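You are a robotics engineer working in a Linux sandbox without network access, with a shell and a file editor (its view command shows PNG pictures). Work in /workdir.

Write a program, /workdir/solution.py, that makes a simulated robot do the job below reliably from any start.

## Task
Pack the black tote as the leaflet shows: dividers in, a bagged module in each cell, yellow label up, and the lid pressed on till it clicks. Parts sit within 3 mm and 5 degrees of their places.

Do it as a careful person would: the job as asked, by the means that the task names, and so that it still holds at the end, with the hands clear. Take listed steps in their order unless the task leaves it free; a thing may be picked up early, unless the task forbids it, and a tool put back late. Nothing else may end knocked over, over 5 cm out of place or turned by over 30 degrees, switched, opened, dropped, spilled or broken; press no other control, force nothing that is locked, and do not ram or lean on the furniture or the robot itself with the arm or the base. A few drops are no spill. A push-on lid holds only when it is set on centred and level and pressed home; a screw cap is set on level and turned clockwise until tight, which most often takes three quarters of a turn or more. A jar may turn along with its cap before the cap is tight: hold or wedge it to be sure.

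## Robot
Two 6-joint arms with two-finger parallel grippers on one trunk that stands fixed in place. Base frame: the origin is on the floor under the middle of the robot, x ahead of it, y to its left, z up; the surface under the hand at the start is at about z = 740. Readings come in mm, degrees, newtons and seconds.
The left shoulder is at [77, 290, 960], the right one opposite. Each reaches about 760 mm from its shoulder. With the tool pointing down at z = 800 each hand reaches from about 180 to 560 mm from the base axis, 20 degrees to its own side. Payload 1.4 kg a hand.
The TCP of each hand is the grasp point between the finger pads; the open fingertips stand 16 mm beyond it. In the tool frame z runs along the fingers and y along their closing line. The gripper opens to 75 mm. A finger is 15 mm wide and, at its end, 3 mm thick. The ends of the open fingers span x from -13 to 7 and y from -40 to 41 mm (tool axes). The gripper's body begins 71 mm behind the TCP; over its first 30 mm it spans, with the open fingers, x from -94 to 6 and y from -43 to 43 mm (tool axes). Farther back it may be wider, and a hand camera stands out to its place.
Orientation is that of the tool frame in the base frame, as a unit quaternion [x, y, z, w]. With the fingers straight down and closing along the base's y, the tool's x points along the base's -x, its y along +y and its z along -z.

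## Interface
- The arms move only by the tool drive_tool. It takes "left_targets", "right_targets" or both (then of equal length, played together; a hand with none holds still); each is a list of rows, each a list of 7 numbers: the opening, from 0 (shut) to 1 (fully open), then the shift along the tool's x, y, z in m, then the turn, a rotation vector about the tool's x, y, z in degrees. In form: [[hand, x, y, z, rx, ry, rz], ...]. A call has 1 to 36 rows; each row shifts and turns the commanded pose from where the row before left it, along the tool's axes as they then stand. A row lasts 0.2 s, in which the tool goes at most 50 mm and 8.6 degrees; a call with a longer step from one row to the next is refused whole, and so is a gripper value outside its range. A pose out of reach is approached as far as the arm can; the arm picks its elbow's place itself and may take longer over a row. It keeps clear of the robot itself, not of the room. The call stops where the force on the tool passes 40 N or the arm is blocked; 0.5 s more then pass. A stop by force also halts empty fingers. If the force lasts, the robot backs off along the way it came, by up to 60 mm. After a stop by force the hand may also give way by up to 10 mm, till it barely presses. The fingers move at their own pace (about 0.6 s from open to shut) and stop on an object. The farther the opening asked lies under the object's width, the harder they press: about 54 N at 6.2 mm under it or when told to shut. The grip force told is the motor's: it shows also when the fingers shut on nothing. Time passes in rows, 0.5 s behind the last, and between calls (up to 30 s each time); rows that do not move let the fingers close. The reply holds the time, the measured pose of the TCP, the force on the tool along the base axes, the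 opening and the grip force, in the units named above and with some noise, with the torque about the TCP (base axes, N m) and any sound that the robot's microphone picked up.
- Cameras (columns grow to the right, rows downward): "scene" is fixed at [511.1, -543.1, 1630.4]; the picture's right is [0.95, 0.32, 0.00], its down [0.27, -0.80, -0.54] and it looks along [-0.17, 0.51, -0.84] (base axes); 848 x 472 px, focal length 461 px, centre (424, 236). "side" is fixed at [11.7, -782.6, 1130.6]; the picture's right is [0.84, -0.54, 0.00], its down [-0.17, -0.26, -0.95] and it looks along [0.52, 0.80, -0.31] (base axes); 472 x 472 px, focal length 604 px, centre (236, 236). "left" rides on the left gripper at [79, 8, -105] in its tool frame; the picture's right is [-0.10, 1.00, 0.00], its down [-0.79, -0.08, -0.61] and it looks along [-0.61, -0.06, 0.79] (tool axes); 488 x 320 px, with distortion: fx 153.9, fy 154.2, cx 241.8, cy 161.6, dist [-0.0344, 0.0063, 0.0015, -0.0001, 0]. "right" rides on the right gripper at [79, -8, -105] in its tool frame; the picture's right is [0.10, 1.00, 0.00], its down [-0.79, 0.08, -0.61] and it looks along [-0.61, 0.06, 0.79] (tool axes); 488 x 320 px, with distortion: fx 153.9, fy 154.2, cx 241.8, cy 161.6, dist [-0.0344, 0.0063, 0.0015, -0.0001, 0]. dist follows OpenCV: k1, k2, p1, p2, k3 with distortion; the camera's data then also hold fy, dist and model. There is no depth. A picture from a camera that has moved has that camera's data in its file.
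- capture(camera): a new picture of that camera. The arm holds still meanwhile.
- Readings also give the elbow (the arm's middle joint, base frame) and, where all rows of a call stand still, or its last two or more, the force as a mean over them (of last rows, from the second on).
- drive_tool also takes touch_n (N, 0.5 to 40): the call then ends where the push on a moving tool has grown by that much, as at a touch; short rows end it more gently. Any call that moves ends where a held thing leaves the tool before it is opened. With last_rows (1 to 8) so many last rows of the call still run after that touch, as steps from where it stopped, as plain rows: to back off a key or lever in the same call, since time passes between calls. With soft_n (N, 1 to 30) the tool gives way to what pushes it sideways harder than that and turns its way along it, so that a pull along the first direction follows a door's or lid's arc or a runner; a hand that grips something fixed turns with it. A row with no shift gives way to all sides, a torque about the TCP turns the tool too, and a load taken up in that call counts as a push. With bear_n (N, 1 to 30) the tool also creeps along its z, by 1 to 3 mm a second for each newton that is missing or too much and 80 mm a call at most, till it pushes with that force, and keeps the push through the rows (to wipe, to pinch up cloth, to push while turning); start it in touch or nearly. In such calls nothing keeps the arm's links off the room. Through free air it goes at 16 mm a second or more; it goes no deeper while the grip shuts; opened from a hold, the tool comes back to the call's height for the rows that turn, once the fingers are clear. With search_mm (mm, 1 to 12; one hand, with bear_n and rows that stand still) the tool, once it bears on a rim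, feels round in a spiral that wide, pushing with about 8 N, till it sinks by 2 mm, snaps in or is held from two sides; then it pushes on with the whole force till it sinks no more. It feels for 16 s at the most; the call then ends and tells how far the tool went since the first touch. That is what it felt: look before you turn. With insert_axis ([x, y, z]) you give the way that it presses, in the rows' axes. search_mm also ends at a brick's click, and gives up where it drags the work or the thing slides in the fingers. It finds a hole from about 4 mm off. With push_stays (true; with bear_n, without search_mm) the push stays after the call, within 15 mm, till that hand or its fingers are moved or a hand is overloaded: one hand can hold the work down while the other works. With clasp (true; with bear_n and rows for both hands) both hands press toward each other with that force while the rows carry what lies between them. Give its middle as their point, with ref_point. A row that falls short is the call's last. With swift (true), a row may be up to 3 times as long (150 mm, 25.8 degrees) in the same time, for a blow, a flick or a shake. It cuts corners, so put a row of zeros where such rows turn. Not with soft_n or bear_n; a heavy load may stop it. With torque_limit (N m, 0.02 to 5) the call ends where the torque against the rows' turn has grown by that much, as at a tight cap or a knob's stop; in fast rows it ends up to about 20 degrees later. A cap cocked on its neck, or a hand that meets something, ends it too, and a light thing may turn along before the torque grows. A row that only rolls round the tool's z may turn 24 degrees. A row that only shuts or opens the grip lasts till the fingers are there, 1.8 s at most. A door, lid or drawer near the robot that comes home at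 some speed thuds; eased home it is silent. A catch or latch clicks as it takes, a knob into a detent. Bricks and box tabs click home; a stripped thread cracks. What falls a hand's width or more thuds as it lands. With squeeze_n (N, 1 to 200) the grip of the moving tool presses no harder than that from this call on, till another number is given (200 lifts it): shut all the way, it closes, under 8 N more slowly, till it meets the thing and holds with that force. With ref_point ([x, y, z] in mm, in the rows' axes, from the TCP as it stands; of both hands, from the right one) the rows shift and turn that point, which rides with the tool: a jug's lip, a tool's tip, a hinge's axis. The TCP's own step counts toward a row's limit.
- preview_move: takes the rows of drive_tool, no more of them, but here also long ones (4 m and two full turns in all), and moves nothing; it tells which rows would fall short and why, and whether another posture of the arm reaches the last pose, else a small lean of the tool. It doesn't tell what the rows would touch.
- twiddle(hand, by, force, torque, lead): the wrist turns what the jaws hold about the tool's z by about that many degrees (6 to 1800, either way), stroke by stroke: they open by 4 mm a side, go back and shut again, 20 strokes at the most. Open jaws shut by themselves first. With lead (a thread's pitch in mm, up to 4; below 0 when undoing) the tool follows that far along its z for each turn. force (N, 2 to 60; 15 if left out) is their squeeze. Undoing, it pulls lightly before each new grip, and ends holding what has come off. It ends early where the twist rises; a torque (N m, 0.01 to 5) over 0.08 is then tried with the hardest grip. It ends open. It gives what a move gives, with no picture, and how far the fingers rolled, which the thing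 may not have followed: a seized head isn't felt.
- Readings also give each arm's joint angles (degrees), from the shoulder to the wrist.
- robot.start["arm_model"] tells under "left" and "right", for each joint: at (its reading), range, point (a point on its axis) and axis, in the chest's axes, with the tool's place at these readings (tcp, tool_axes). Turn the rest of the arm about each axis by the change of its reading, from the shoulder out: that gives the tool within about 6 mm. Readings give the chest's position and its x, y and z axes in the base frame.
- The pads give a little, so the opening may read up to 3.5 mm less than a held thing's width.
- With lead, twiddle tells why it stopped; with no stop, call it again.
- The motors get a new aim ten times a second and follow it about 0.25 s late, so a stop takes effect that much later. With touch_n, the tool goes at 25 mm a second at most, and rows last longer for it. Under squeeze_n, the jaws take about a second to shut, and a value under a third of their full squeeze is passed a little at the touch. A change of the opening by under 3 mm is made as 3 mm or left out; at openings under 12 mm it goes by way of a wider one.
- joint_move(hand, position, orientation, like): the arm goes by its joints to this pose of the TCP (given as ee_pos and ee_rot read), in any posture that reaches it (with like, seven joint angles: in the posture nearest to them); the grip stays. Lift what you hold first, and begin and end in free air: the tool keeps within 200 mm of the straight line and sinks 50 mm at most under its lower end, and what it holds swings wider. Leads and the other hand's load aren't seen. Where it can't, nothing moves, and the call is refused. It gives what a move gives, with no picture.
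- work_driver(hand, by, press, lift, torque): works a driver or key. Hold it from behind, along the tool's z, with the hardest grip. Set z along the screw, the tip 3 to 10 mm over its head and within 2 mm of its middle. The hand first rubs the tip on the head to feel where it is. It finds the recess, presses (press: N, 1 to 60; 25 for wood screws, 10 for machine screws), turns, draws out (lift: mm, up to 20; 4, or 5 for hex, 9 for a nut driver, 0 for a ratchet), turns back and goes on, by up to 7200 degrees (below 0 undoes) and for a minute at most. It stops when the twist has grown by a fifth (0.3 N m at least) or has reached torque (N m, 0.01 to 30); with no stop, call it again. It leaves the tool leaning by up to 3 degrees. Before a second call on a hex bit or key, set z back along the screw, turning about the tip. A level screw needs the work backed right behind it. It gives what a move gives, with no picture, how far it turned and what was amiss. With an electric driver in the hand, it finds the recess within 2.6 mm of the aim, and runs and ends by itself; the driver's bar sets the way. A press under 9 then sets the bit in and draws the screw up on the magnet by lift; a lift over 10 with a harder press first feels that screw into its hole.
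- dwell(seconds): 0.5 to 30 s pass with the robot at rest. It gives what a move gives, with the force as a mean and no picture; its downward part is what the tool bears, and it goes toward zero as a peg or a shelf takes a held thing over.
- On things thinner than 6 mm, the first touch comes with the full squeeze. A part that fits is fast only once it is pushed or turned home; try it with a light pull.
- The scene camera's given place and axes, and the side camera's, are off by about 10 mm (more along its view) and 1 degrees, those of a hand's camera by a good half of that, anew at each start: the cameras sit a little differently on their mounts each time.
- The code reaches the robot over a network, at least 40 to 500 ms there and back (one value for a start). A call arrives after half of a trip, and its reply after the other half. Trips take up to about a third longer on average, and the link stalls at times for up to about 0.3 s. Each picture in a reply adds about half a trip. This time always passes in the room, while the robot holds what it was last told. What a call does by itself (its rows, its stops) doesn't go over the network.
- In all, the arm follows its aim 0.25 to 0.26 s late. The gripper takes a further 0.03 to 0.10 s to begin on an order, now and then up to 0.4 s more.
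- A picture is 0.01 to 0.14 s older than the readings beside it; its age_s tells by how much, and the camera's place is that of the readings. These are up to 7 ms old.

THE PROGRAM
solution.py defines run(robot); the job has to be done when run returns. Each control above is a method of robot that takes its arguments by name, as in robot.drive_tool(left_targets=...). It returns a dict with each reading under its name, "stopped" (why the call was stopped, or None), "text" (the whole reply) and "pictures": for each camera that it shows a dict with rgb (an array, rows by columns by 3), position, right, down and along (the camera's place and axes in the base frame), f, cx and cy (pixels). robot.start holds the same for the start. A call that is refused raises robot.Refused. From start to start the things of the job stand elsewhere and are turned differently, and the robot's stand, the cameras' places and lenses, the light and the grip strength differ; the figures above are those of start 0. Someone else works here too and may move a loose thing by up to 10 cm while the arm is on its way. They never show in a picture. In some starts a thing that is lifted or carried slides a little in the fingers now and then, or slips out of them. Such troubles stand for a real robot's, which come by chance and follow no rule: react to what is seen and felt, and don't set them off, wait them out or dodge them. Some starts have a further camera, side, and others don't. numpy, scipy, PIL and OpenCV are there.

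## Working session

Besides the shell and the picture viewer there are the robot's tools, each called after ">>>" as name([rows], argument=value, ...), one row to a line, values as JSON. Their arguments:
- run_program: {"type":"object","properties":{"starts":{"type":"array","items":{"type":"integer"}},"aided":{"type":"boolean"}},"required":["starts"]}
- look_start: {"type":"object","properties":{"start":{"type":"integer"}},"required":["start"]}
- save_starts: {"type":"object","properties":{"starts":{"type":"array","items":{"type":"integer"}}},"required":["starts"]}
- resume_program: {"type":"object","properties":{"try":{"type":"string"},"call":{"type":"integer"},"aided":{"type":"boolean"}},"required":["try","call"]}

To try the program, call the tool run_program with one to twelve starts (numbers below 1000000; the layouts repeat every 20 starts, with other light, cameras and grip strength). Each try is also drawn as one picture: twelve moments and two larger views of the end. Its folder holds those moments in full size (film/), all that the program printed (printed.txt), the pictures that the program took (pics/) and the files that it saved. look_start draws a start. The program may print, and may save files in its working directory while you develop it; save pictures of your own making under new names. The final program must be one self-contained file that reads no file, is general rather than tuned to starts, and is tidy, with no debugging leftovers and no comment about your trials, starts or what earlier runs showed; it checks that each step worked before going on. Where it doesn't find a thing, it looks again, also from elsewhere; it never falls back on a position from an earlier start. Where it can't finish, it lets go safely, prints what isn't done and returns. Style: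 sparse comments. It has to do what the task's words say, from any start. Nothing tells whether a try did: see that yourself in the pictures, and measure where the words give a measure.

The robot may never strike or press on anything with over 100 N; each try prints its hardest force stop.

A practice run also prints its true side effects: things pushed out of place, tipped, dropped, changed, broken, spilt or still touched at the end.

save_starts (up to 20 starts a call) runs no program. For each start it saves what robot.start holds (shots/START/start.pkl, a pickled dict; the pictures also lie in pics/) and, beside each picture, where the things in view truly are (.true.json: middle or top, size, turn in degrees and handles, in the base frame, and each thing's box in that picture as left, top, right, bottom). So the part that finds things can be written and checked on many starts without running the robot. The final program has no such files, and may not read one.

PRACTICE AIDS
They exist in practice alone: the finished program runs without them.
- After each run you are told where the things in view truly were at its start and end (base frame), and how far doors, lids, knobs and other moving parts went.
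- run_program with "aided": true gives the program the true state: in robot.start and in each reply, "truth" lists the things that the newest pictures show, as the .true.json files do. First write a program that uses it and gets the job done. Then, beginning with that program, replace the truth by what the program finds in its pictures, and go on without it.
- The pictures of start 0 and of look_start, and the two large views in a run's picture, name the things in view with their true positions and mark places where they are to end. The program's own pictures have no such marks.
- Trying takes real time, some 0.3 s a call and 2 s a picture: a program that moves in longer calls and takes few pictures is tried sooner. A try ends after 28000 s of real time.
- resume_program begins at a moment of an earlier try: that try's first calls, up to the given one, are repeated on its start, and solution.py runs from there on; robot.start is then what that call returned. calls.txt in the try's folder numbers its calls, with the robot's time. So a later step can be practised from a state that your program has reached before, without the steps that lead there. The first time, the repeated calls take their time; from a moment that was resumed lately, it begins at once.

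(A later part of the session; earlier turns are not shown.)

>>> run_program(starts=[629,637,646,649,654,657,669,677,689,697,717,737], aided=true)

```text
start 629: the program ran to its end; ended at 783 s after 412 calls; force stops 0; side effects: none; picture: runs/064_start629/film.png
truly, at the start (base frame, mm): short divider middle [357.0, 298.0, 772.0], turned -109.0 degrees; long divider middle [394.0, 285.0, 772.0], turned -109.0 degrees; long divider middle [428.0, 273.0, 772.0], turned -109.0 degrees; long divider middle [462.0, 262.0, 772.0], turned -109.0 degrees; bagged module middle [444.0, -199.0, 774.0], turned -119.0 degrees; bagged module middle [491.0, -226.0, 774.0], turned -119.0 degrees; bagged module middle [538.0, -252.0, 774.0], turned -119.0 degrees; bagged module middle [586.0, -278.0, 774.0], turned -119.0 degrees; bagged module middle [393.0, -290.0, 774.0], turned -119.0 degrees; bagged module middle [440.0, -316.0, 774.0], turned -119.0 degrees; bagged module middle [487.0, -343.0, 774.0], turned -119.0 degrees; bagged module middle [535.0, -369.0, 774.0], turned -119.0 degrees; blue lid middle [356.0, 31.0, 758.0], turned -89.0 degrees; divider holder middle [410.0, 280.0, 751.0], turned -109.0 degrees; scrap tray middle [445.0, 700.0, 754.0], turned -93.0 degrees; bag holder middle [489.0, -284.0, 747.0], turned -119.0 degrees
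truly, at the end (base frame, mm): short divider middle [531.0, 30.0, 773.0], turned 180.0 degrees; long divider middle [500.0, 30.0, 773.0], turned -90.0 degrees; long divider middle [531.0, 29.0, 773.0], turned -90.0 degrees; long divider middle [562.0, 30.0, 773.0], turned 90.0 degrees; bagged module middle [577.0, 74.0, 776.0], turned -90.0 degrees; bagged module middle [491.0, -226.0, 774.0], turned -119.0 degrees; bagged module middle [538.0, -252.0, 774.0], turned -119.0 degrees; bagged module middle [585.0, -278.0, 774.0], turned -119.0 degrees; bagged module middle [545.0, 74.0, 776.0], turned -90.0 degrees; bagged module middle [577.0, -16.0, 776.0], turned -91.0 degrees; bagged module middle [487.0, -343.0, 774.0], turned -119.0 degrees; bagged module middle [534.0, -369.0, 774.0], turned -119.0 degrees; blue lid middle [356.0, 31.0, 758.0], turned -89.0 degrees; divider holder middle [410.0, 280.0, 751.0], turned -109.0 degrees; bag holder middle [489.0, -284.0, 747.0], turned -119.0 degrees; scrap tray middle [445.0, 700.0, 754.0], turned -93.0 degrees
the bag holder has been moved; trying again
The tote is packed and its lid has clicked.

start 637: the program ran to its end; ended at 2510 s after 1262 calls; force stops 0; side effects: none; picture: runs/064_start637/film.png
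truly, at the start (base frame, mm): short divider middle [488.0, 210.0, 772.0], turned -82.0 degrees; long divider middle [527.0, 216.0, 772.0], turned -82.0 degrees; long divider middle [562.0, 221.0, 772.0], turned -82.0 degrees; long divider middle [598.0, 227.0, 772.0], turned -82.0 degrees; bagged module middle [482.0, -366.0, 774.0], turned -79.0 degrees; bagged module middle [535.0, -356.0, 774.0], turned -79.0 degrees; bagged module middle [588.0, -346.0, 774.0], turned -79.0 degrees; bagged module middle [641.0, -336.0, 774.0], turned -79.0 degrees; bagged module middle [501.0, -468.0, 774.0], turned -79.0 degrees; bagged module middle [554.0, -458.0, 774.0], turned -79.0 degrees; bagged module middle [608.0, -448.0, 774.0], turned -79.0 degrees; bagged module middle [661.0, -438.0, 774.0], turned -79.0 degrees; blue lid middle [396.0, -69.0, 758.0], turned -83.0 degrees; scrap tray middle [495.0, 600.0, 754.0], turned -93.0 degrees; divider holder middle [543.0, 219.0, 751.0], turned -82.0 degrees; bag holder middle [571.0, -402.0, 747.0], turned -79.0 degrees
truly, at the end (base frame, mm): short divider middle [579.0, -70.0, 773.0], turned 0.0 degrees; long divider middle [580.0, -70.0, 773.0], turned -90.0 degrees; long divider middle [610.0, -70.0, 773.0], turned -90.0 degrees; long divider middle [548.0, -69.0, 773.0], turned -90.0 degrees; bagged module middle [482.0, -366.0, 774.0], turned -79.0 degrees; bagged module middle [535.0, -356.0, 774.0], turned -79.0 degrees; bagged module middle [623.0, -27.0, 776.0], turned 90.0 degrees; bagged module middle [641.0, -336.0, 774.0], turned -79.0 degrees; bagged module middle [501.0, -468.0, 774.0], turned -79.0 degrees; bagged module middle [554.0, -458.0, 774.0], turned -79.0 degrees; bagged module middle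 [608.0, -448.0, 774.0], turned -79.0 degrees; bagged module middle [661.0, -438.0, 774.0], turned -79.0 degrees; blue lid middle [396.0, -69.0, 758.0], turned -83.0 degrees; scrap tray middle [495.0, 600.0, 754.0], turned -93.0 degrees; bag holder middle [571.0, -402.0, 747.0], turned -79.0 degrees; divider holder middle [543.0, 219.0, 751.0], turned -82.0 degrees
the module and the tote are not seen together; trying again
the module and the tote are not seen together; trying again
the module and the tote are not seen together; trying again
the module and the tote are not seen together; trying again
the module and the tote are not seen together; trying again
the module and the tote are not seen together; trying again
the module and the tote are not seen together; trying again
the module and the tote are not seen together; trying again
the module and the tote are not seen together; trying again
the module and the tote are not seen together; trying again
the module and the tote are not seen together; trying again
Trouble(Setback('the module and the tote are not seen together'))
Not in place: 3 x module

start 646: the program ran to its end; ended at 768 s after 402 calls; force stops 0; side effects: none; picture: runs/064_start646/film.png
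truly, at the start (base frame, mm): short divider middle [435.0, 367.0, 772.0], turned -100.0 degrees; long divider middle [473.0, 360.0, 772.0], turned -100.0 degrees; long divider middle [509.0, 354.0, 772.0], turned -100.0 degrees; long divider middle [544.0, 347.0, 772.0], turned -100.0 degrees; bagged module middle [461.0, -236.0, 774.0], turned -102.0 degrees; bagged module middle [514.0, -246.0, 774.0], turned -102.0 degrees; bagged module middle [567.0, -257.0, 774.0], turned -102.0 degrees; bagged module middle [620.0, -268.0, 774.0], turned -102.0 degrees; bagged module middle [441.0, -338.0, 774.0], turned -102.0 degrees; bagged module middle [493.0, -348.0, 774.0], turned -102.0 degrees; bagged module middle [546.0, -359.0, 774.0], turned -102.0 degrees; bagged module middle [599.0, -370.0, 774.0], turned -102.0 degrees; blue lid middle [340.0, 30.0, 758.0], turned -88.0 degrees; bag holder middle [530.0, -303.0, 747.0], turned -102.0 degrees; black tote middle [530.0, 30.0, 777.0], turned -90.0 degrees; divider holder middle [490.0, 357.0, 751.0], turned -100.0 degrees
truly, at the end (base frame, mm): short divider middle [531.0, 30.0, 773.0], turned 0.0 degrees; long divider middle [500.0, 30.0, 773.0], turned -90.0 degrees; long divider middle [531.0, 30.0, 773.0], turned -90.0 degrees; long divider middle [562.0, 30.0, 773.0], turned 90.0 degrees; bagged module middle [578.0, 75.0, 776.0], turned -90.0 degrees; bagged module middle [547.0, 75.0, 776.0], turned -90.0 degrees; bagged module middle [567.0, -257.0, 774.0], turned -101.0 degrees; bagged module middle [620.0, -268.0, 774.0], turned -101.0 degrees; bagged module middle [577.0, -14.0, 776.0], turned 90.0 degrees; bagged module middle [493.0, -348.0, 774.0], turned -101.0 degrees; bagged module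 middle [546.0, -359.0, 774.0], turned -101.0 degrees; bagged module middle [599.0, -370.0, 774.0], turned -101.0 degrees; blue lid middle [340.0, 30.0, 758.0], turned -88.0 degrees; divider holder middle [490.0, 357.0, 751.0], turned -100.0 degrees; bag holder middle [530.0, -303.0, 747.0], turned -101.0 degrees; scrap tray middle [445.0, 700.0, 754.0], turned -93.0 degrees
The tote is packed and its lid has clicked.

start 649: the program ran to its end; ended at 870 s after 496 calls; force stops 0; side effects: none; picture: runs/064_start649/film.png
truly, at the start (base frame, mm): short divider middle [357.0, 298.0, 772.0], turned -109.0 degrees; long divider middle [394.0, 285.0, 772.0], turned -109.0 degrees; long divider middle [428.0, 273.0, 772.0], turned -109.0 degrees; long divider middle [462.0, 262.0, 772.0], turned -109.0 degrees; bagged module middle [444.0, -199.0, 774.0], turned -119.0 degrees; bagged module middle [491.0, -226.0, 774.0], turned -119.0 degrees; bagged module middle [538.0, -252.0, 774.0], turned -119.0 degrees; bagged module middle [586.0, -278.0, 774.0], turned -119.0 degrees; bagged module middle [393.0, -290.0, 774.0], turned -119.0 degrees; bagged module middle [440.0, -316.0, 774.0], turned -119.0 degrees; bagged module middle [487.0, -343.0, 774.0], turned -119.0 degrees; bagged module middle [535.0, -369.0, 774.0], turned -119.0 degrees; blue lid middle [356.0, 31.0, 758.0], turned -89.0 degrees; divider holder middle [410.0, 280.0, 751.0], turned -109.0 degrees; bag holder middle [489.0, -284.0, 747.0], turned -119.0 degrees; black tote middle [530.0, 30.0, 777.0], turned -90.0 degrees
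truly, at the end (base frame, mm): short divider middle [531.0, 29.0, 773.0], turned -180.0 degrees; long divider middle [500.0, 29.0, 773.0], turned -90.0 degrees; long divider middle [531.0, 29.0, 773.0], turned -90.0 degrees; long divider middle [562.0, 30.0, 773.0], turned 90.0 degrees; bagged module middle [546.0, 75.0, 776.0], turned -90.0 degrees; bagged module middle [491.0, -226.0, 774.0], turned -119.0 degrees; bagged module middle [538.0, -252.0, 774.0], turned -119.0 degrees; bagged module middle [585.0, -278.0, 774.0], turned -119.0 degrees; bagged module middle [575.0, 72.0, 776.0], turned -90.0 degrees; bagged module middle [578.0, -16.0, 776.0], turned -90.0 degrees; bagged module middle [487.0, -343.0, 774.0], turned -119.0 degrees; bagged module middle [534.0, -369.0, 774.0], turned -119.0 degrees; blue lid middle [356.0, 31.0, 758.0], turned -89.0 degrees; divider holder middle [410.0, 280.0, 751.0], turned -109.0 degrees; bag holder middle [489.0, -284.0, 747.0], turned -119.0 degrees
the module slipped out; trying again
the module does not go in; trying again
the module does not go in; trying again
The tote is packed and its lid has clicked.

start 654: the program ran to its end; ended at 779 s after 457 calls; force stops 0; side effects: none; picture: runs/064_start654/film.png
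truly, at the start (base frame, mm): short divider middle [432.0, 97.0, 772.0], turned -80.0 degrees; long divider middle [470.0, 104.0, 772.0], turned -80.0 degrees; long divider middle [506.0, 110.0, 772.0], turned -80.0 degrees; long divider middle [541.0, 116.0, 772.0], turned -80.0 degrees; bagged module middle [332.0, -310.0, 774.0], turned -88.0 degrees; bagged module middle [386.0, -308.0, 774.0], turned -88.0 degrees; bagged module middle [440.0, -306.0, 774.0], turned -88.0 degrees; bagged module middle [494.0, -303.0, 774.0], turned -88.0 degrees; bagged module middle [336.0, -414.0, 774.0], turned -88.0 degrees; bagged module middle [390.0, -412.0, 774.0], turned -88.0 degrees; bagged module middle [444.0, -409.0, 774.0], turned -88.0 degrees; bagged module middle [498.0, -407.0, 774.0], turned -88.0 degrees; blue lid middle [357.0, -89.0, 758.0], turned -90.0 degrees; scrap tray middle [445.0, 550.0, 754.0], turned -93.0 degrees; bag holder middle [415.0, -359.0, 747.0], turned -88.0 degrees; burnt block middle [515.0, 690.0, 753.0], turned -82.0 degrees
truly, at the end (base frame, mm): short divider middle [529.0, -119.0, 773.0], turned 180.0 degrees; long divider middle [560.0, -120.0, 773.0], turned -90.0 degrees; long divider middle [529.0, -119.0, 773.0], turned -90.0 degrees; long divider middle [499.0, -119.0, 773.0], turned -90.0 degrees; bagged module middle [575.0, -74.0, 776.0], turned -90.0 degrees; bagged module middle [386.0, -308.0, 774.0], turned -88.0 degrees; bagged module middle [575.0, -166.0, 776.0], turned 90.0 degrees; bagged module middle [545.0, -75.0, 776.0], turned -90.0 degrees; bagged module middle [336.0, -414.0, 774.0], turned -88.0 degrees; bagged module middle [390.0, -412.0, 774.0], turned -88.0 degrees; bagged module middle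 [444.0, -409.0, 774.0], turned -88.0 degrees; bagged module middle [498.0, -407.0, 774.0], turned -88.0 degrees; blue lid middle [357.0, -89.0, 758.0], turned -90.0 degrees; bag holder middle [415.0, -359.0, 747.0], turned -88.0 degrees; scrap tray middle [445.0, 550.0, 754.0], turned -93.0 degrees
The tote is packed and its lid has clicked.

start 657: the program ran to its end; ended at 965 s after 539 calls; force stops 0; side effects: none; picture: runs/064_start657/film.png
truly, at the start (base frame, mm): short divider middle [488.0, 210.0, 772.0], turned -82.0 degrees; long divider middle [527.0, 216.0, 772.0], turned -82.0 degrees; long divider middle [562.0, 221.0, 772.0], turned -82.0 degrees; long divider middle [598.0, 227.0, 772.0], turned -82.0 degrees; bagged module middle [482.0, -366.0, 774.0], turned -79.0 degrees; bagged module middle [535.0, -356.0, 774.0], turned -79.0 degrees; bagged module middle [588.0, -346.0, 774.0], turned -79.0 degrees; bagged module middle [641.0, -336.0, 774.0], turned -79.0 degrees; bagged module middle [501.0, -468.0, 774.0], turned -79.0 degrees; bagged module middle [554.0, -458.0, 774.0], turned -79.0 degrees; bagged module middle [608.0, -448.0, 774.0], turned -79.0 degrees; bagged module middle [661.0, -438.0, 774.0], turned -79.0 degrees; blue lid middle [396.0, -69.0, 758.0], turned -83.0 degrees; divider holder middle [543.0, 219.0, 751.0], turned -82.0 degrees; black tote middle [580.0, -70.0, 777.0], turned -90.0 degrees; bag holder middle [571.0, -402.0, 747.0], turned -79.0 degrees
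truly, at the end (base frame, mm): short divider middle [579.0, -69.0, 773.0], turned 0.0 degrees; long divider middle [579.0, -69.0, 773.0], turned -90.0 degrees; long divider middle [610.0, -70.0, 773.0], turned -90.0 degrees; long divider middle [547.0, -69.0, 773.0], turned -90.0 degrees; bagged module middle [624.0, -114.0, 776.0], turned 90.0 degrees; bagged module middle [593.0, -26.0, 776.0], turned 87.0 degrees; bagged module middle [625.0, -26.0, 776.0], turned 87.0 degrees; bagged module middle [641.0, -336.0, 774.0], turned -79.0 degrees; bagged module middle [501.0, -468.0, 774.0], turned -79.0 degrees; bagged module middle [554.0, -458.0, 774.0], turned -79.0 degrees; bagged module middle [607.0, -448.0, 774.0], turned -79.0 degrees; bagged module middle [661.0, -438.0, 774.0], turned -79.0 degrees; blue lid middle [396.0, -69.0, 758.0], turned -83.0 degrees; scrap tray middle [495.0, 600.0, 754.0], turned -93.0 degrees; bag holder middle [571.0, -402.0, 747.0], turned -79.0 degrees; divider holder middle [543.0, 219.0, 751.0], turned -82.0 degrees
the long divider and the tote are not seen together; trying again
The tote is packed and its lid has clicked.

start 669: the program ran to its end; ended at 769 s after 459 calls; force stops 0; side effects: none; picture: runs/064_start669/film.png
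truly, at the start (base frame, mm): short divider middle [357.0, 298.0, 772.0], turned -109.0 degrees; long divider middle [394.0, 285.0, 772.0], turned -109.0 degrees; long divider middle [428.0, 273.0, 772.0], turned -109.0 degrees; long divider middle [462.0, 262.0, 772.0], turned -109.0 degrees; bagged module middle [444.0, -199.0, 774.0], turned -119.0 degrees; bagged module middle [491.0, -226.0, 774.0], turned -119.0 degrees; bagged module middle [538.0, -252.0, 774.0], turned -119.0 degrees; bagged module middle [586.0, -278.0, 774.0], turned -119.0 degrees; bagged module middle [393.0, -290.0, 774.0], turned -119.0 degrees; bagged module middle [440.0, -316.0, 774.0], turned -119.0 degrees; bagged module middle [487.0, -343.0, 774.0], turned -119.0 degrees; bagged module middle [535.0, -369.0, 774.0], turned -119.0 degrees; blue lid middle [356.0, 31.0, 758.0], turned -89.0 degrees; divider holder middle [410.0, 280.0, 751.0], turned -109.0 degrees; black tote middle [530.0, 30.0, 777.0], turned -90.0 degrees; bag holder middle [489.0, -284.0, 747.0], turned -119.0 degrees
truly, at the end (base frame, mm): short divider middle [531.0, 29.0, 773.0], turned 180.0 degrees; long divider middle [500.0, 28.0, 773.0], turned -91.0 degrees; long divider middle [531.0, 29.0, 773.0], turned -90.0 degrees; long divider middle [562.0, 29.0, 773.0], turned -90.0 degrees; bagged module middle [547.0, 72.0, 776.0], turned -90.0 degrees; bagged module middle [491.0, -226.0, 774.0], turned -119.0 degrees; bagged module middle [538.0, -252.0, 774.0], turned -119.0 degrees; bagged module middle [585.0, -278.0, 774.0], turned -119.0 degrees; bagged module middle [577.0, 74.0, 776.0], turned -91.0 degrees; bagged module middle [576.0, -16.0, 776.0], turned -90.0 degrees; bagged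 module middle [487.0, -343.0, 774.0], turned -119.0 degrees; bagged module middle [535.0, -369.0, 774.0], turned -119.0 degrees; blue lid middle [356.0, 31.0, 758.0], turned -89.0 degrees; divider holder middle [410.0, 280.0, 751.0], turned -109.0 degrees; bag holder middle [489.0, -284.0, 747.0], turned -119.0 degrees; scrap tray middle [445.0, 700.0, 754.0], turned -93.0 degrees
The tote is packed and its lid has clicked.

start 677: the program ran to its end; ended at 1136 s after 581 calls; force stops 0; side effects: none; picture: runs/064_start677/film.png
truly, at the start (base frame, mm): short divider middle [488.0, 210.0, 772.0], turned -82.0 degrees; long divider middle [527.0, 216.0, 772.0], turned -82.0 degrees; long divider middle [562.0, 221.0, 772.0], turned -82.0 degrees; long divider middle [598.0, 227.0, 772.0], turned -82.0 degrees; bagged module middle [482.0, -366.0, 774.0], turned -79.0 degrees; bagged module middle [535.0, -356.0, 774.0], turned -79.0 degrees; bagged module middle [588.0, -346.0, 774.0], turned -79.0 degrees; bagged module middle [641.0, -336.0, 774.0], turned -79.0 degrees; bagged module middle [501.0, -468.0, 774.0], turned -79.0 degrees; bagged module middle [554.0, -458.0, 774.0], turned -79.0 degrees; bagged module middle [608.0, -448.0, 774.0], turned -79.0 degrees; bagged module middle [661.0, -438.0, 774.0], turned -79.0 degrees; blue lid middle [396.0, -69.0, 758.0], turned -83.0 degrees; scrap tray middle [495.0, 600.0, 754.0], turned -93.0 degrees; divider holder middle [543.0, 219.0, 751.0], turned -82.0 degrees; bag holder middle [571.0, -402.0, 747.0], turned -79.0 degrees
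truly, at the end (base frame, mm): short divider middle [579.0, -69.0, 773.0], turned 0.0 degrees; long divider middle [579.0, -69.0, 773.0], turned -90.0 degrees; long divider middle [610.0, -69.0, 773.0], turned -90.0 degrees; long divider middle [549.0, -69.0, 773.0], turned -90.0 degrees; bagged module middle [626.0, -115.0, 776.0], turned 90.0 degrees; bagged module middle [594.0, -24.0, 776.0], turned 93.0 degrees; bagged module middle [624.0, -24.0, 776.0], turned 92.0 degrees; bagged module middle [641.0, -336.0, 774.0], turned -79.0 degrees; bagged module middle [501.0, -468.0, 774.0], turned -79.0 degrees; bagged module middle [554.0, -458.0, 774.0], turned -79.0 degrees; bagged module middle [608.0, -448.0, 774.0], turned -79.0 degrees; bagged module middle [661.0, -438.0, 774.0], turned -79.0 degrees; blue lid middle [396.0, -69.0, 758.0], turned -83.0 degrees; scrap tray middle [495.0, 600.0, 754.0], turned -93.0 degrees; bag holder middle [571.0, -402.0, 747.0], turned -79.0 degrees; divider holder middle [543.0, 219.0, 751.0], turned -82.0 degrees
the divider holder has been moved; trying again
the long divider does not go in; trying again
The tote is packed and its lid has clicked.

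start 689: the program ran to its end; ended at 674 s after 407 calls; force stops 0; side effects: none; picture: runs/064_start689/film.png
truly, at the start (base frame, mm): short divider middle [357.0, 298.0, 772.0], turned -109.0 degrees; long divider middle [394.0, 285.0, 772.0], turned -109.0 degrees; long divider middle [428.0, 274.0, 772.0], turned -109.0 degrees; long divider middle [462.0, 262.0, 772.0], turned -109.0 degrees; bagged module middle [444.0, -199.0, 774.0], turned -119.0 degrees; bagged module middle [491.0, -225.0, 774.0], turned -119.0 degrees; bagged module middle [538.0, -252.0, 774.0], turned -119.0 degrees; bagged module middle [586.0, -278.0, 774.0], turned -119.0 degrees; bagged module middle [393.0, -290.0, 774.0], turned -119.0 degrees; bagged module middle [440.0, -316.0, 774.0], turned -119.0 degrees; bagged module middle [488.0, -343.0, 774.0], turned -119.0 degrees; bagged module middle [535.0, -369.0, 774.0], turned -119.0 degrees; blue lid middle [356.0, 31.0, 758.0], turned -89.0 degrees; divider holder middle [410.0, 280.0, 751.0], turned -109.0 degrees; bag holder middle [489.0, -284.0, 747.0], turned -119.0 degrees; black tote middle [530.0, 30.0, 777.0], turned -90.0 degrees
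truly, at the end (base frame, mm): short divider middle [531.0, 29.0, 773.0], turned 180.0 degrees; long divider middle [499.0, 29.0, 773.0], turned -90.0 degrees; long divider middle [531.0, 29.0, 773.0], turned -90.0 degrees; long divider middle [562.0, 29.0, 773.0], turned -90.0 degrees; bagged module middle [576.0, 74.0, 776.0], turned -90.0 degrees; bagged module middle [491.0, -225.0, 774.0], turned -119.0 degrees; bagged module middle [538.0, -252.0, 774.0], turned -119.0 degrees; bagged module middle [586.0, -278.0, 774.0], turned -119.0 degrees; bagged module middle [548.0, 73.0, 776.0], turned -91.0 degrees; bagged module middle [577.0, -17.0, 776.0], turned -90.0 degrees; bagged module middle [488.0, -343.0, 774.0], turned -119.0 degrees; bagged module middle [535.0, -369.0, 774.0], turned -119.0 degrees; blue lid middle [356.0, 31.0, 758.0], turned -89.0 degrees; divider holder middle [410.0, 280.0, 751.0], turned -109.0 degrees; bag holder middle [489.0, -284.0, 747.0], turned -119.0 degrees; scrap tray middle [445.0, 700.0, 754.0], turned -93.0 degrees
The tote is packed and its lid has clicked.

start 697: the program ran to its end; ended at 1271 s after 679 calls; force stops 0; side effects: none; picture: runs/064_start697/film.png
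truly, at the start (base frame, mm): short divider middle [488.0, 210.0, 772.0], turned -82.0 degrees; long divider middle [527.0, 216.0, 772.0], turned -82.0 degrees; long divider middle [562.0, 221.0, 772.0], turned -82.0 degrees; long divider middle [598.0, 227.0, 772.0], turned -82.0 degrees; bagged module middle [482.0, -366.0, 774.0], turned -79.0 degrees; bagged module middle [535.0, -356.0, 774.0], turned -79.0 degrees; bagged module middle [588.0, -346.0, 774.0], turned -79.0 degrees; bagged module middle [641.0, -336.0, 774.0], turned -79.0 degrees; bagged module middle [501.0, -468.0, 774.0], turned -79.0 degrees; bagged module middle [554.0, -458.0, 774.0], turned -79.0 degrees; bagged module middle [608.0, -448.0, 774.0], turned -79.0 degrees; bagged module middle [661.0, -438.0, 774.0], turned -79.0 degrees; blue lid middle [396.0, -69.0, 758.0], turned -83.0 degrees; scrap tray middle [495.0, 600.0, 754.0], turned -93.0 degrees; divider holder middle [543.0, 219.0, 751.0], turned -82.0 degrees; bag holder middle [571.0, -402.0, 747.0], turned -79.0 degrees
truly, at the end (base frame, mm): short divider middle [579.0, -69.0, 773.0], turned 0.0 degrees; long divider middle [579.0, -68.0, 773.0], turned -90.0 degrees; long divider middle [610.0, -69.0, 773.0], turned -90.0 degrees; long divider middle [549.0, -69.0, 773.0], turned -90.0 degrees; bagged module middle [624.0, -115.0, 776.0], turned 90.0 degrees; bagged module middle [597.0, -24.0, 776.0], turned 90.0 degrees; bagged module middle [626.0, -24.0, 776.0], turned 90.0 degrees; bagged module middle [641.0, -336.0, 774.0], turned -79.0 degrees; bagged module middle [501.0, -468.0, 774.0], turned -79.0 degrees; bagged module middle [554.0, -458.0, 774.0], turned -79.0 degrees; bagged module middle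 [608.0, -448.0, 774.0], turned -79.0 degrees; bagged module middle [661.0, -438.0, 774.0], turned -79.0 degrees; blue lid middle [396.0, -69.0, 758.0], turned -83.0 degrees; scrap tray middle [495.0, 600.0, 754.0], turned -93.0 degrees; bag holder middle [571.0, -402.0, 747.0], turned -79.0 degrees; divider holder middle [543.0, 219.0, 751.0], turned -82.0 degrees
the module and the tote are not seen together; trying again
the module and the tote are not seen together; trying again
The tote is packed and its lid has clicked.

start 717: the program ran to its end; ended at 1482 s after 783 calls; force stops 0; side effects: none; picture: runs/064_start717/film.png
truly, at the start (base frame, mm): short divider middle [488.0, 210.0, 772.0], turned -82.0 degrees; long divider middle [527.0, 216.0, 772.0], turned -82.0 degrees; long divider middle [562.0, 221.0, 772.0], turned -82.0 degrees; long divider middle [598.0, 227.0, 772.0], turned -82.0 degrees; bagged module middle [482.0, -366.0, 774.0], turned -79.0 degrees; bagged module middle [535.0, -356.0, 774.0], turned -79.0 degrees; bagged module middle [588.0, -346.0, 774.0], turned -79.0 degrees; bagged module middle [641.0, -336.0, 774.0], turned -79.0 degrees; bagged module middle [501.0, -468.0, 774.0], turned -79.0 degrees; bagged module middle [554.0, -458.0, 774.0], turned -79.0 degrees; bagged module middle [608.0, -448.0, 774.0], turned -79.0 degrees; bagged module middle [661.0, -438.0, 774.0], turned -79.0 degrees; blue lid middle [396.0, -69.0, 758.0], turned -83.0 degrees; scrap tray middle [495.0, 600.0, 754.0], turned -93.0 degrees; divider holder middle [543.0, 219.0, 751.0], turned -82.0 degrees; bag holder middle [571.0, -402.0, 747.0], turned -79.0 degrees
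truly, at the end (base frame, mm): short divider middle [579.0, -70.0, 773.0], turned 0.0 degrees; long divider middle [579.0, -71.0, 773.0], turned -90.0 degrees; long divider middle [610.0, -70.0, 773.0], turned -90.0 degrees; long divider middle [548.0, -70.0, 773.0], turned -90.0 degrees; bagged module middle [378.0, 324.0, 769.0], turned 92.0 degrees; bagged module middle [595.0, -25.0, 776.0], turned 92.0 degrees; bagged module middle [622.0, -28.0, 776.0], turned 90.0 degrees; bagged module middle [641.0, -336.0, 774.0], turned -79.0 degrees; bagged module middle [637.0, -225.0, 750.0], turned -3.0 degrees; bagged module middle [554.0, -458.0, 774.0], turned -79.0 degrees; bagged module middle [608.0, -448.0, 774.0], turned -79.0 degrees; bagged module middle [661.0, -438.0, 774.0], turned -79.0 degrees; blue lid middle [396.0, -69.0, 758.0], turned -83.0 degrees; scrap tray middle [495.0, 600.0, 754.0], turned -93.0 degrees; bag holder middle [571.0, -402.0, 747.0], turned -79.0 degrees; divider holder middle [543.0, 219.0, 751.0], turned -82.0 degrees
the divider holder has been moved; trying again
the module slipped out; trying again
the module does not go in; trying again
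the module does not go in; trying again
the module does not go in; trying again
the module does not go in; trying again
the module does not go in; trying again
the module does not go in; trying again
the module does not go in; trying again
the module does not go in; trying again
the module does not go in; trying again
the module does not go in; trying again
Trouble(Setback('the module does not go in'))
Not in place: 1 x module
Packed, but measured to be over 3 mm or 5 degrees off: 1 x module

start 737: the program ran to its end; ended at 1020 s after 551 calls; force stops 0; side effects: none; picture: runs/064_start737/film.png
truly, at the start (base frame, mm): short divider middle [488.0, 210.0, 772.0], turned -82.0 degrees; long divider middle [527.0, 216.0, 772.0], turned -82.0 degrees; long divider middle [562.0, 221.0, 772.0], turned -82.0 degrees; long divider middle [598.0, 227.0, 772.0], turned -82.0 degrees; bagged module middle [482.0, -366.0, 774.0], turned -79.0 degrees; bagged module middle [535.0, -356.0, 774.0], turned -79.0 degrees; bagged module middle [588.0, -346.0, 774.0], turned -79.0 degrees; bagged module middle [641.0, -336.0, 774.0], turned -79.0 degrees; bagged module middle [501.0, -468.0, 774.0], turned -79.0 degrees; bagged module middle [554.0, -458.0, 774.0], turned -79.0 degrees; bagged module middle [608.0, -448.0, 774.0], turned -79.0 degrees; bagged module middle [661.0, -438.0, 774.0], turned -79.0 degrees; blue lid middle [396.0, -69.0, 758.0], turned -83.0 degrees; scrap tray middle [495.0, 600.0, 754.0], turned -93.0 degrees; bag holder middle [571.0, -402.0, 747.0], turned -79.0 degrees; divider holder middle [543.0, 219.0, 751.0], turned -82.0 degrees
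truly, at the end (base frame, mm): short divider middle [579.0, -69.0, 773.0], turned 0.0 degrees; long divider middle [580.0, -70.0, 773.0], turned -90.0 degrees; long divider middle [611.0, -70.0, 773.0], turned -90.0 degrees; long divider middle [548.0, -70.0, 773.0], turned -90.0 degrees; bagged module middle [623.0, -115.0, 776.0], turned 90.0 degrees; bagged module middle [595.0, -24.0, 776.0], turned 89.0 degrees; bagged module middle [623.0, -25.0, 776.0], turned 90.0 degrees; bagged module middle [641.0, -336.0, 774.0], turned -79.0 degrees; bagged module middle [501.0, -468.0, 774.0], turned -79.0 degrees; bagged module middle [554.0, -458.0, 774.0], turned -79.0 degrees; bagged module middle [608.0, -448.0, 774.0], turned -79.0 degrees; bagged module middle [661.0, -438.0, 774.0], turned -79.0 degrees; blue lid middle [396.0, -69.0, 758.0], turned -83.0 degrees; scrap tray middle [495.0, 600.0, 754.0], turned -93.0 degrees; bag holder middle [571.0, -402.0, 747.0], turned -79.0 degrees; divider holder middle [543.0, 219.0, 751.0], turned -82.0 degrees
the long divider and the tote are not seen together; trying again
The tote is packed and its lid has clicked.
```

```bash
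cd /workdir && cp tmp/solution_063.py solution.py && md5sum solution.py tmp/solution_063.py tmp/solution_052.py && wc -l solution.py && diff -r tmp/src_063 src; diff tmp/solution_052.py tmp/solution_063.py
```

```text
8853cbed861506afd0802a223e65efcd  solution.py
8853cbed861506afd0802a223e65efcd  tmp/solution_063.py
9ab37e5126f0c847cf7c071ed8851ffa  tmp/solution_052.py
1752 solution.py
diff -r tmp/src_063/h_planning.py src/h_planning.py
127,129c127,131
<                 stretch = max(0, 45 - arm.joints_for(T)[2])
<                 if lean < 15:  # a module falls true only from a steady hand, which a stretched arm has not
<                     yield 4 * lean + stretch * (0.25 * stretch if part.colour == 'bag' else 0.15), (arm, grip), k
---
>                 elbow = arm.joints_for(T)[2]
>                 # a module falls true only from a steady hand, which a stretched arm has not
>                 stretch = 0.25 * max(0, 49 - elbow) ** 2 if part.colour == 'bag' else 0.15 * max(0, 45 - elbow)
>                 if lean < 15:
>                     yield 4 * lean + stretch, (arm, grip), k
diff -r tmp/src_063/i_job.py src/i_job.py
14a15
>     ACROSS, ALONG = (25, 15, 35, 45), (80, 70, 90)  # bearings from which a hand looks at the tote
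141c142
<     def watch(self, arm, spot, busy, bearings=(25, 15, 35, 45)):
---
>     def watch(self, arm, spot, busy, bearings=ACROSS):
348a350,352
>             if arm.T[2, 2] > -0.47:  # the camera of so level a hand does not see into the tote
>                 self.watch(arm.other, part.centre, [arm.T], self.ALONG)
>                 self.line_up(arm, seat, 0.65, (end - 1, end + 1.5))
375c379
<             for bearings in (80, 70, 90), (25, 15, 35, 45):
---
>             for bearings in self.ALONG, self.ACROSS:
1040c1040
<         axes = part.T[:3, :3]
---
>         axes, marks = part.T[:3, :3], Thing('', part.solids[1:], part)  # labels and cut edges blur least into the dark
1044,1045c1044,1045
<             shifts, doubt = corners((0,), (0,), np.arange(-1, 9)), np.maximum(part.play, (0, 0, 1.5, 0, 0.7, 0))
<         self.put(part, self.tote, part.place @ shift(*best_shift(views, part, self.known, shifts @ axes.T, 1.5)[1] @ axes), doubt)
---
>             shifts, doubt = corners((0,), (0,), np.arange(9)), np.maximum(part.play, (0, 0, 1.5, 0, 0.7, 0))
>         self.put(part, self.tote, part.place @ shift(*best_shift(views, marks, self.known, shifts @ axes.T, 1.5)[1] @ axes), doubt)
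1141a1142,1143
>     if part.colour == 'bag':  # a nearly level hand reaches farthest; it holds the near corner, to keep its camera off the tote
>         sides += [(np.eye(4), height, 8, thickness, (-32,), (82,), 0)]
1217c1219
<         self.holder = next((arm for arm in scene.arms if arm.held), None)
---
>         self.hold = next(((arm, arm.grip_now) for arm in scene.arms if arm.held), None)
1223,1224c1225,1226
<         if self.holder:
<             yield 0, (self.holder, self.holder.grip_now), self.holder.held
---
>         if self.hold:
>             yield 0, self.hold, self.hold[0].held
1236c1238
<     def ends(self, holds):
---
>     def ends(self):
1238a1241
>         holds = [*itertools.product(self.scene.arms, self.grips)] + [self.hold] * bool(self.hold)
1241,1243c1244,1247
<                 T, lean = leaned(arm, entry @ FLIPS[k], grip.pose, 0, 1 if arm is self.holder else 3)
<                 if lean < 15:
<                     yield 4 * lean + 0.15 * max(0, 45 - arm.joints_for(T)[2]), (arm, grip), k
---
>                 T, lean = leaned(arm, entry @ FLIPS[k], grip.pose, 0, 1 if (arm, grip) == self.hold else 3)
>                 stretch = max(0, 45 - arm.joints_for(T)[2])
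>                 if lean < 15:  # a module falls true only from a steady hand, which a stretched arm has not
>                     yield 4 * lean + stretch * (0.25 * stretch if part.colour == 'bag' else 0.15), (arm, grip), k
1248c1252
<         return arm is self.holder or all(room(self.scene, T @ shift(z=-back), min(grip.width + self.spare, 75), part) > least for back in (0, 20))
---
>         return hold == self.hold or all(room(self.scene, T @ shift(z=-back), min(grip.width + self.spare, 75), part) > least for back in (0, 20))
1253c1257
<         return room(self.scene, T, grip.width + 5, part) > (-4 if arm is self.holder else 1)
---
>         return room(self.scene, T, grip.width + 5, part) > (-4 if hold == self.hold else 1)
1265,1266c1269
<         starts = list(self.starts())
<         ends = list(self.ends([*itertools.product(self.scene.arms, self.grips)] + [start[1] for start in starts if self.holder]))
---
>         starts, ends = list(self.starts()), list(self.ends())
1557c1560
<         """Makes sure that the held part and the tote are both seen."""
---
>         """Makes sure that the tote is seen, and the held part too unless the tote and the hand hide it."""
1562c1565,1566
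<             if tote_seen and share(found[part]) > 0.4:
---
>             hidden = found[part][1] < 12 and part.T[2, 3] < CARD_TOP
>             if tote_seen and (hidden or share(found[part]) > 0.4):
```

```bash
cd /workdir && ls runs | tail -30; cat ends/063.txt | cut -c1-200 | head -3; python3 dev/measure.py ends/063.txt
```

```text
062_start489
062_start497
062_start509
062_start517
062_start537
062_start557
063_start601
063_start603
063_start605
063_start607
063_start609
063_start611
063_start613
063_start615
063_start617
063_start619
063_start629
063_start637
064_start629
064_start637
064_start646
064_start649
064_start654
064_start657
064_start669
064_start677
064_start689
064_start697
064_start717
064_start737
601 short divider middle [430.0, -120.0, 773], turned 180.0 degrees; long divider middle [461.0, -121.0, 773], turned -90.0 degrees; long divider middle [400.0, -120.0, 773], turned -90.0 degrees; lon
603 short divider middle [430.0, -71.0, 773], turned -1.0 degrees; long divider middle [399.0, -71.0, 773], turned -90.0 degrees; long divider middle [430.0, -71.0, 773], turned -90.0 degrees; long di
605 short divider middle [480.0, -121.0, 773], turned -179.0 degrees; long divider middle [510.0, -120.0, 773], turned -90.0 degrees; long divider middle [479.0, -121.0, 773], turned -90.0 degrees; lo
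601 13/13 places; worst 2.6 mm bagged module [ 2.4 -0.8  0. ] at (46.5, -44.5, 776); next 1.6; worst turn 1 deg
603 13/13 places; worst 2.1 mm bagged module [-1.5 -1.4  0. ] at (-46.5, -44.5, 776); next 1.7; worst turn 1 deg
605 13/13 places; worst 2.7 mm bagged module [-2.3  1.4  0. ] at (46.5, 44.5, 776); next 1.9; worst turn 1 deg
607 13/13 places; worst 1.5 mm bagged module [-1.3  0.7  0. ] at (15.5, -44.5, 776); next 1.5; worst turn 2 deg
609 13/13 places; worst 2.6 mm bagged module [-0.6  2.6  0. ] at (-46.5, 44.5, 776); next 2.6; worst turn 1 deg
611 13/13 places; worst 1.2 mm bagged module [-1.  -0.7  0. ] at (15.5, -44.5, 776); next 1.1; worst turn 1 deg
613 13/13 places; worst 1.1 mm long divider [ 0.9 -0.6  0. ] at (31, 0, 773); next 1.0; worst turn 1 deg
615 13/13 places; worst 1.3 mm bagged module [-0.6  1.2  0. ] at (-46.5, 44.5, 776); next 1.0; worst turn 1 deg
617 13/13 places; worst 2.6 mm bagged module [2.4 0.9 0. ] at (15.5, 44.5, 776); next 1.7; worst turn 1 deg
619 13/13 places; worst 1.9 mm bagged module [0.6 1.8 0. ] at (15.5, -44.5, 776); next 1.8; worst turn 0 deg
629 13/13 places; worst 3.5 mm bagged module [-0.6 -3.4  0. ] at (46.5, 44.5, 776); next 2.8; worst turn 2 deg
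637 13/13 places; worst 3.7 mm bagged module [-3.4 -1.5  0. ] at (46.5, 44.5, 776); next 2.5; worst turn 1 deg
```

```bash
cd /workdir && cat dev/routes.py; sed -n 95,175p src/h_planning.py; cat final.sh build.sh
```

```text
import os; os.environ['OMP_NUM_THREADS'] = os.environ['OPENBLAS_NUM_THREADS'] = '1'
import sys,time; sys.path.insert(0,'/workdir/dev')
from needs import *
def name(a,g):
    z=g.pose[:3,2]; p=np.degrees(np.arctan2(z[0]*np.sign(-g.pose[0,0]*z[2]+1e-9),-z[2]))
    return '%s%+.0f/%.0f'%(a.hand[0],g.pose[0,3],p)
for s in map(int,sys.argv[1:]):
    job=scene(s); sc=job.scene; out=[]; t0=time.time()
    for parts,seat in job.steps():
        parts=[p for p in parts if p.parent is not sc.tote]
        if parts[0] not in sc.modules: sc.lodge(parts[0],sc.tote,seat,parts[0].play); continue
        r=Planner(sc,parts,seat,None,[],21,2).route()
        if r is None: out.append('NONE'); part=parts[0]; k=0
        else:
            c,part,holds,k=r; a,g=holds[-1]; T,lean=leaned(a,raised(sc.tote.T@seat@FLIPS[k],770),g.pose)
            pl=leaned(holds[0][0],part.T,holds[0][1].pose,29)[1]
            out.append('%.0f:'%c+'>'.join(name(*h) for h in holds)+'(e%.0f%s%s)'%(a.joints_for(T)[2],' L%.1f'%lean if lean else '',' P%.1f'%pl if pl else ''))
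        sc.lodge(part,sc.tote,seat@FLIPS[k],part.play)
    print(s,'%.0fs'%(time.time()-t0),*out,flush=True)
    The first hand opens by so much more than the part's width, keeps so far from all else, and shuns poses that have failed.
    """

    def __init__(self, scene, parts, seat, watcher, failed, spare, least):
        self.scene, self.parts, self.watcher, self.goal = scene, parts, watcher, scene.tote.T @ seat
        self.failed, self.spare, self.least = failed, spare, least
        self.hold = next(((arm, arm.grip_now) for arm in scene.arms if arm.held), None)
        self.grips = list(grips(parts[0]))
        self.pickable, self.placeable, self.meeting = map(functools.cache, (self.pickable, self.placeable, meeting))

    def starts(self):
        """Cost, hand and grip, and part, for all that are in reach."""
        if self.hold:
            yield 0, self.hold, self.hold[0].held
            return
        for arm, grip, part in itertools.product(self.scene.arms, self.grips, self.parts):
            upward = (part.T @ grip.pose)[2]
            if upward[2] < -0.25 and abs(upward[1]) < 0.75:
                T, lean = leaned(arm, shift(z=10) @ part.T, grip.pose, part.height / 2, 3)
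                cost = grip.cost + lean * (6 if part.thickness < 8 < 9 * part.T[2, 2] else 1) + 0.3 * (arm is self.watcher)
                cost += 0.5 * (T[1, 3] * arm.side < 0) + 0.2 * (T[1, 0] * arm.side < 0) + 0.001 * np.hypot(*(T - self.goal)[:2, 3])
                cost += sum(max(0, 4 - 0.05 * np.linalg.norm((T - U) * [60, 60, 60, 1])) for other, U in self.failed if other is arm)
                if cost < 60:
                    yield cost, (arm, grip), part

    def ends(self):
        """Cost, hand and grip, and half turns of the part, for all that reach the seat."""
        part, entry = self.parts[0], raised(self.goal, max(RIB_TOP, self.goal[2, 3]))
        holds = [*itertools.product(self.scene.arms, self.grips)] + [self.hold] * bool(self.hold)
        for (arm, grip), k in itertools.product(holds, range(2)):
            if grip.pose[2, 3] > part.height - 22 and grip.width == part.thickness:
                T, lean = leaned(arm, entry @ FLIPS[k], grip.pose, 0, 1 if (arm, grip) == self.hold else 3)
                elbow = arm.joints_for(T)[2]
                # a module falls true only from a steady hand, which a stretched arm has not
                stretch = 0.25 * max(0, 49 - elbow) ** 2 if part.colour == 'bag' else 0.15 * max(0, 45 - elbow)
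                if lean < 15:
                    yield 4 * lean + stretch, (arm, grip), k

    def pickable(self, hold, part):
        arm, grip = hold
        T, least = leaned(arm, part.T, grip.pose, part.height / 2)[0], self.least - 4 * (part.thickness < 8 < grip.width)
        return hold == self.hold or all(room(self.scene, T @ shift(z=-back), min(grip.width + self.spare, 75), part) > least for back in (0, 20))

    def placeable(self, hold, k):
        (arm, grip), part = hold, self.parts[0]
        T = leaned(arm, self.goal @ shift(z=part.drop) @ FLIPS[k], grip.pose, 20)[0]
        return room(self.scene, T, grip.width + 5, part) > (-4 if hold == self.hold else 1)

    def first_sound(self, routes):
        for route in sorted(routes, key=cheapest):
            _, part, holds, k = route
            if (self.pickable(holds[0], part) and self.placeable(holds[-1], k)
                    and all(self.meeting(*given, taken[1]) is not None for given, taken in zip(holds, holds[1:]))):
                return route
        return None

    def route(self):
        """Cost, part, the hands and grips that it passes through, and its half turns at the seat; or None."""
        starts, ends = list(self.starts()), list(self.ends())
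        direct = self.first_sound(
            (first + last + 0.03 * max(0, abs(twist(inv(part.T) @ self.goal @ FLIPS[k])[5]) - 100), part, [start], k)
            for first, start, part in starts for last, end, k in ends if start == end)
        if direct and direct[0] < RELAY or self.parts[0] is self.scene.lid:
            return direct
        starts, ends = self.shortlist(starts, self.pickable), self.shortlist([(c + hold[1].cost, hold, k) for c, hold, k in ends], self.placeable)
        between = [grip for grip in self.grips if grip.pose[2, 2] > -0.4 and grip.cost < 1.7]
        routes = [direct] if direct else []
        for arm in self.scene.arms:
            routes += [(first + last + RELAY, part, [start, end], k)
                       for first, start, part in starts[arm] for last, end, k in ends[arm.other]]
            routes += [(first + last + 2 * RELAY + grip.cost, part, [start, (arm.other, grip), end], k)
                       for first, start, part in starts[arm][:25] for last, end, k in ends[arm][:25] for grip in between]
        return self.first_sound(routes)

    def shortlist(self, options, sound):
        """For each hand, the cheapest sound option with each grip."""
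        kept = {}
        for option in sorted(options, key=cheapest):
            if option[1] not in kept and sound(*option[1:]):
                kept[option[1]] = option
        return {arm: [option for hold, option in kept.items() if hold[0] is arm] for arm in self.scene.arms}
#!/bin/bash
cd /workdir; cat src/*.py | grep -v '# dev$' | python3 -c "
import re,sys
sys.stdout.write(re.sub(r'\n{4,}', '\n\n\n', sys.stdin.read()))" > solution.py
python3 -c "import solution"; python3 -m pyflakes solution.py 2>/dev/null; wc -l solution.py
#!/bin/bash
cd /workdir; cat src/*.py > solution.py
if [ -n "$1" ]; then cat dev/rec.py "$@" >> solution.py; fi
python3 -c "import solution"
```

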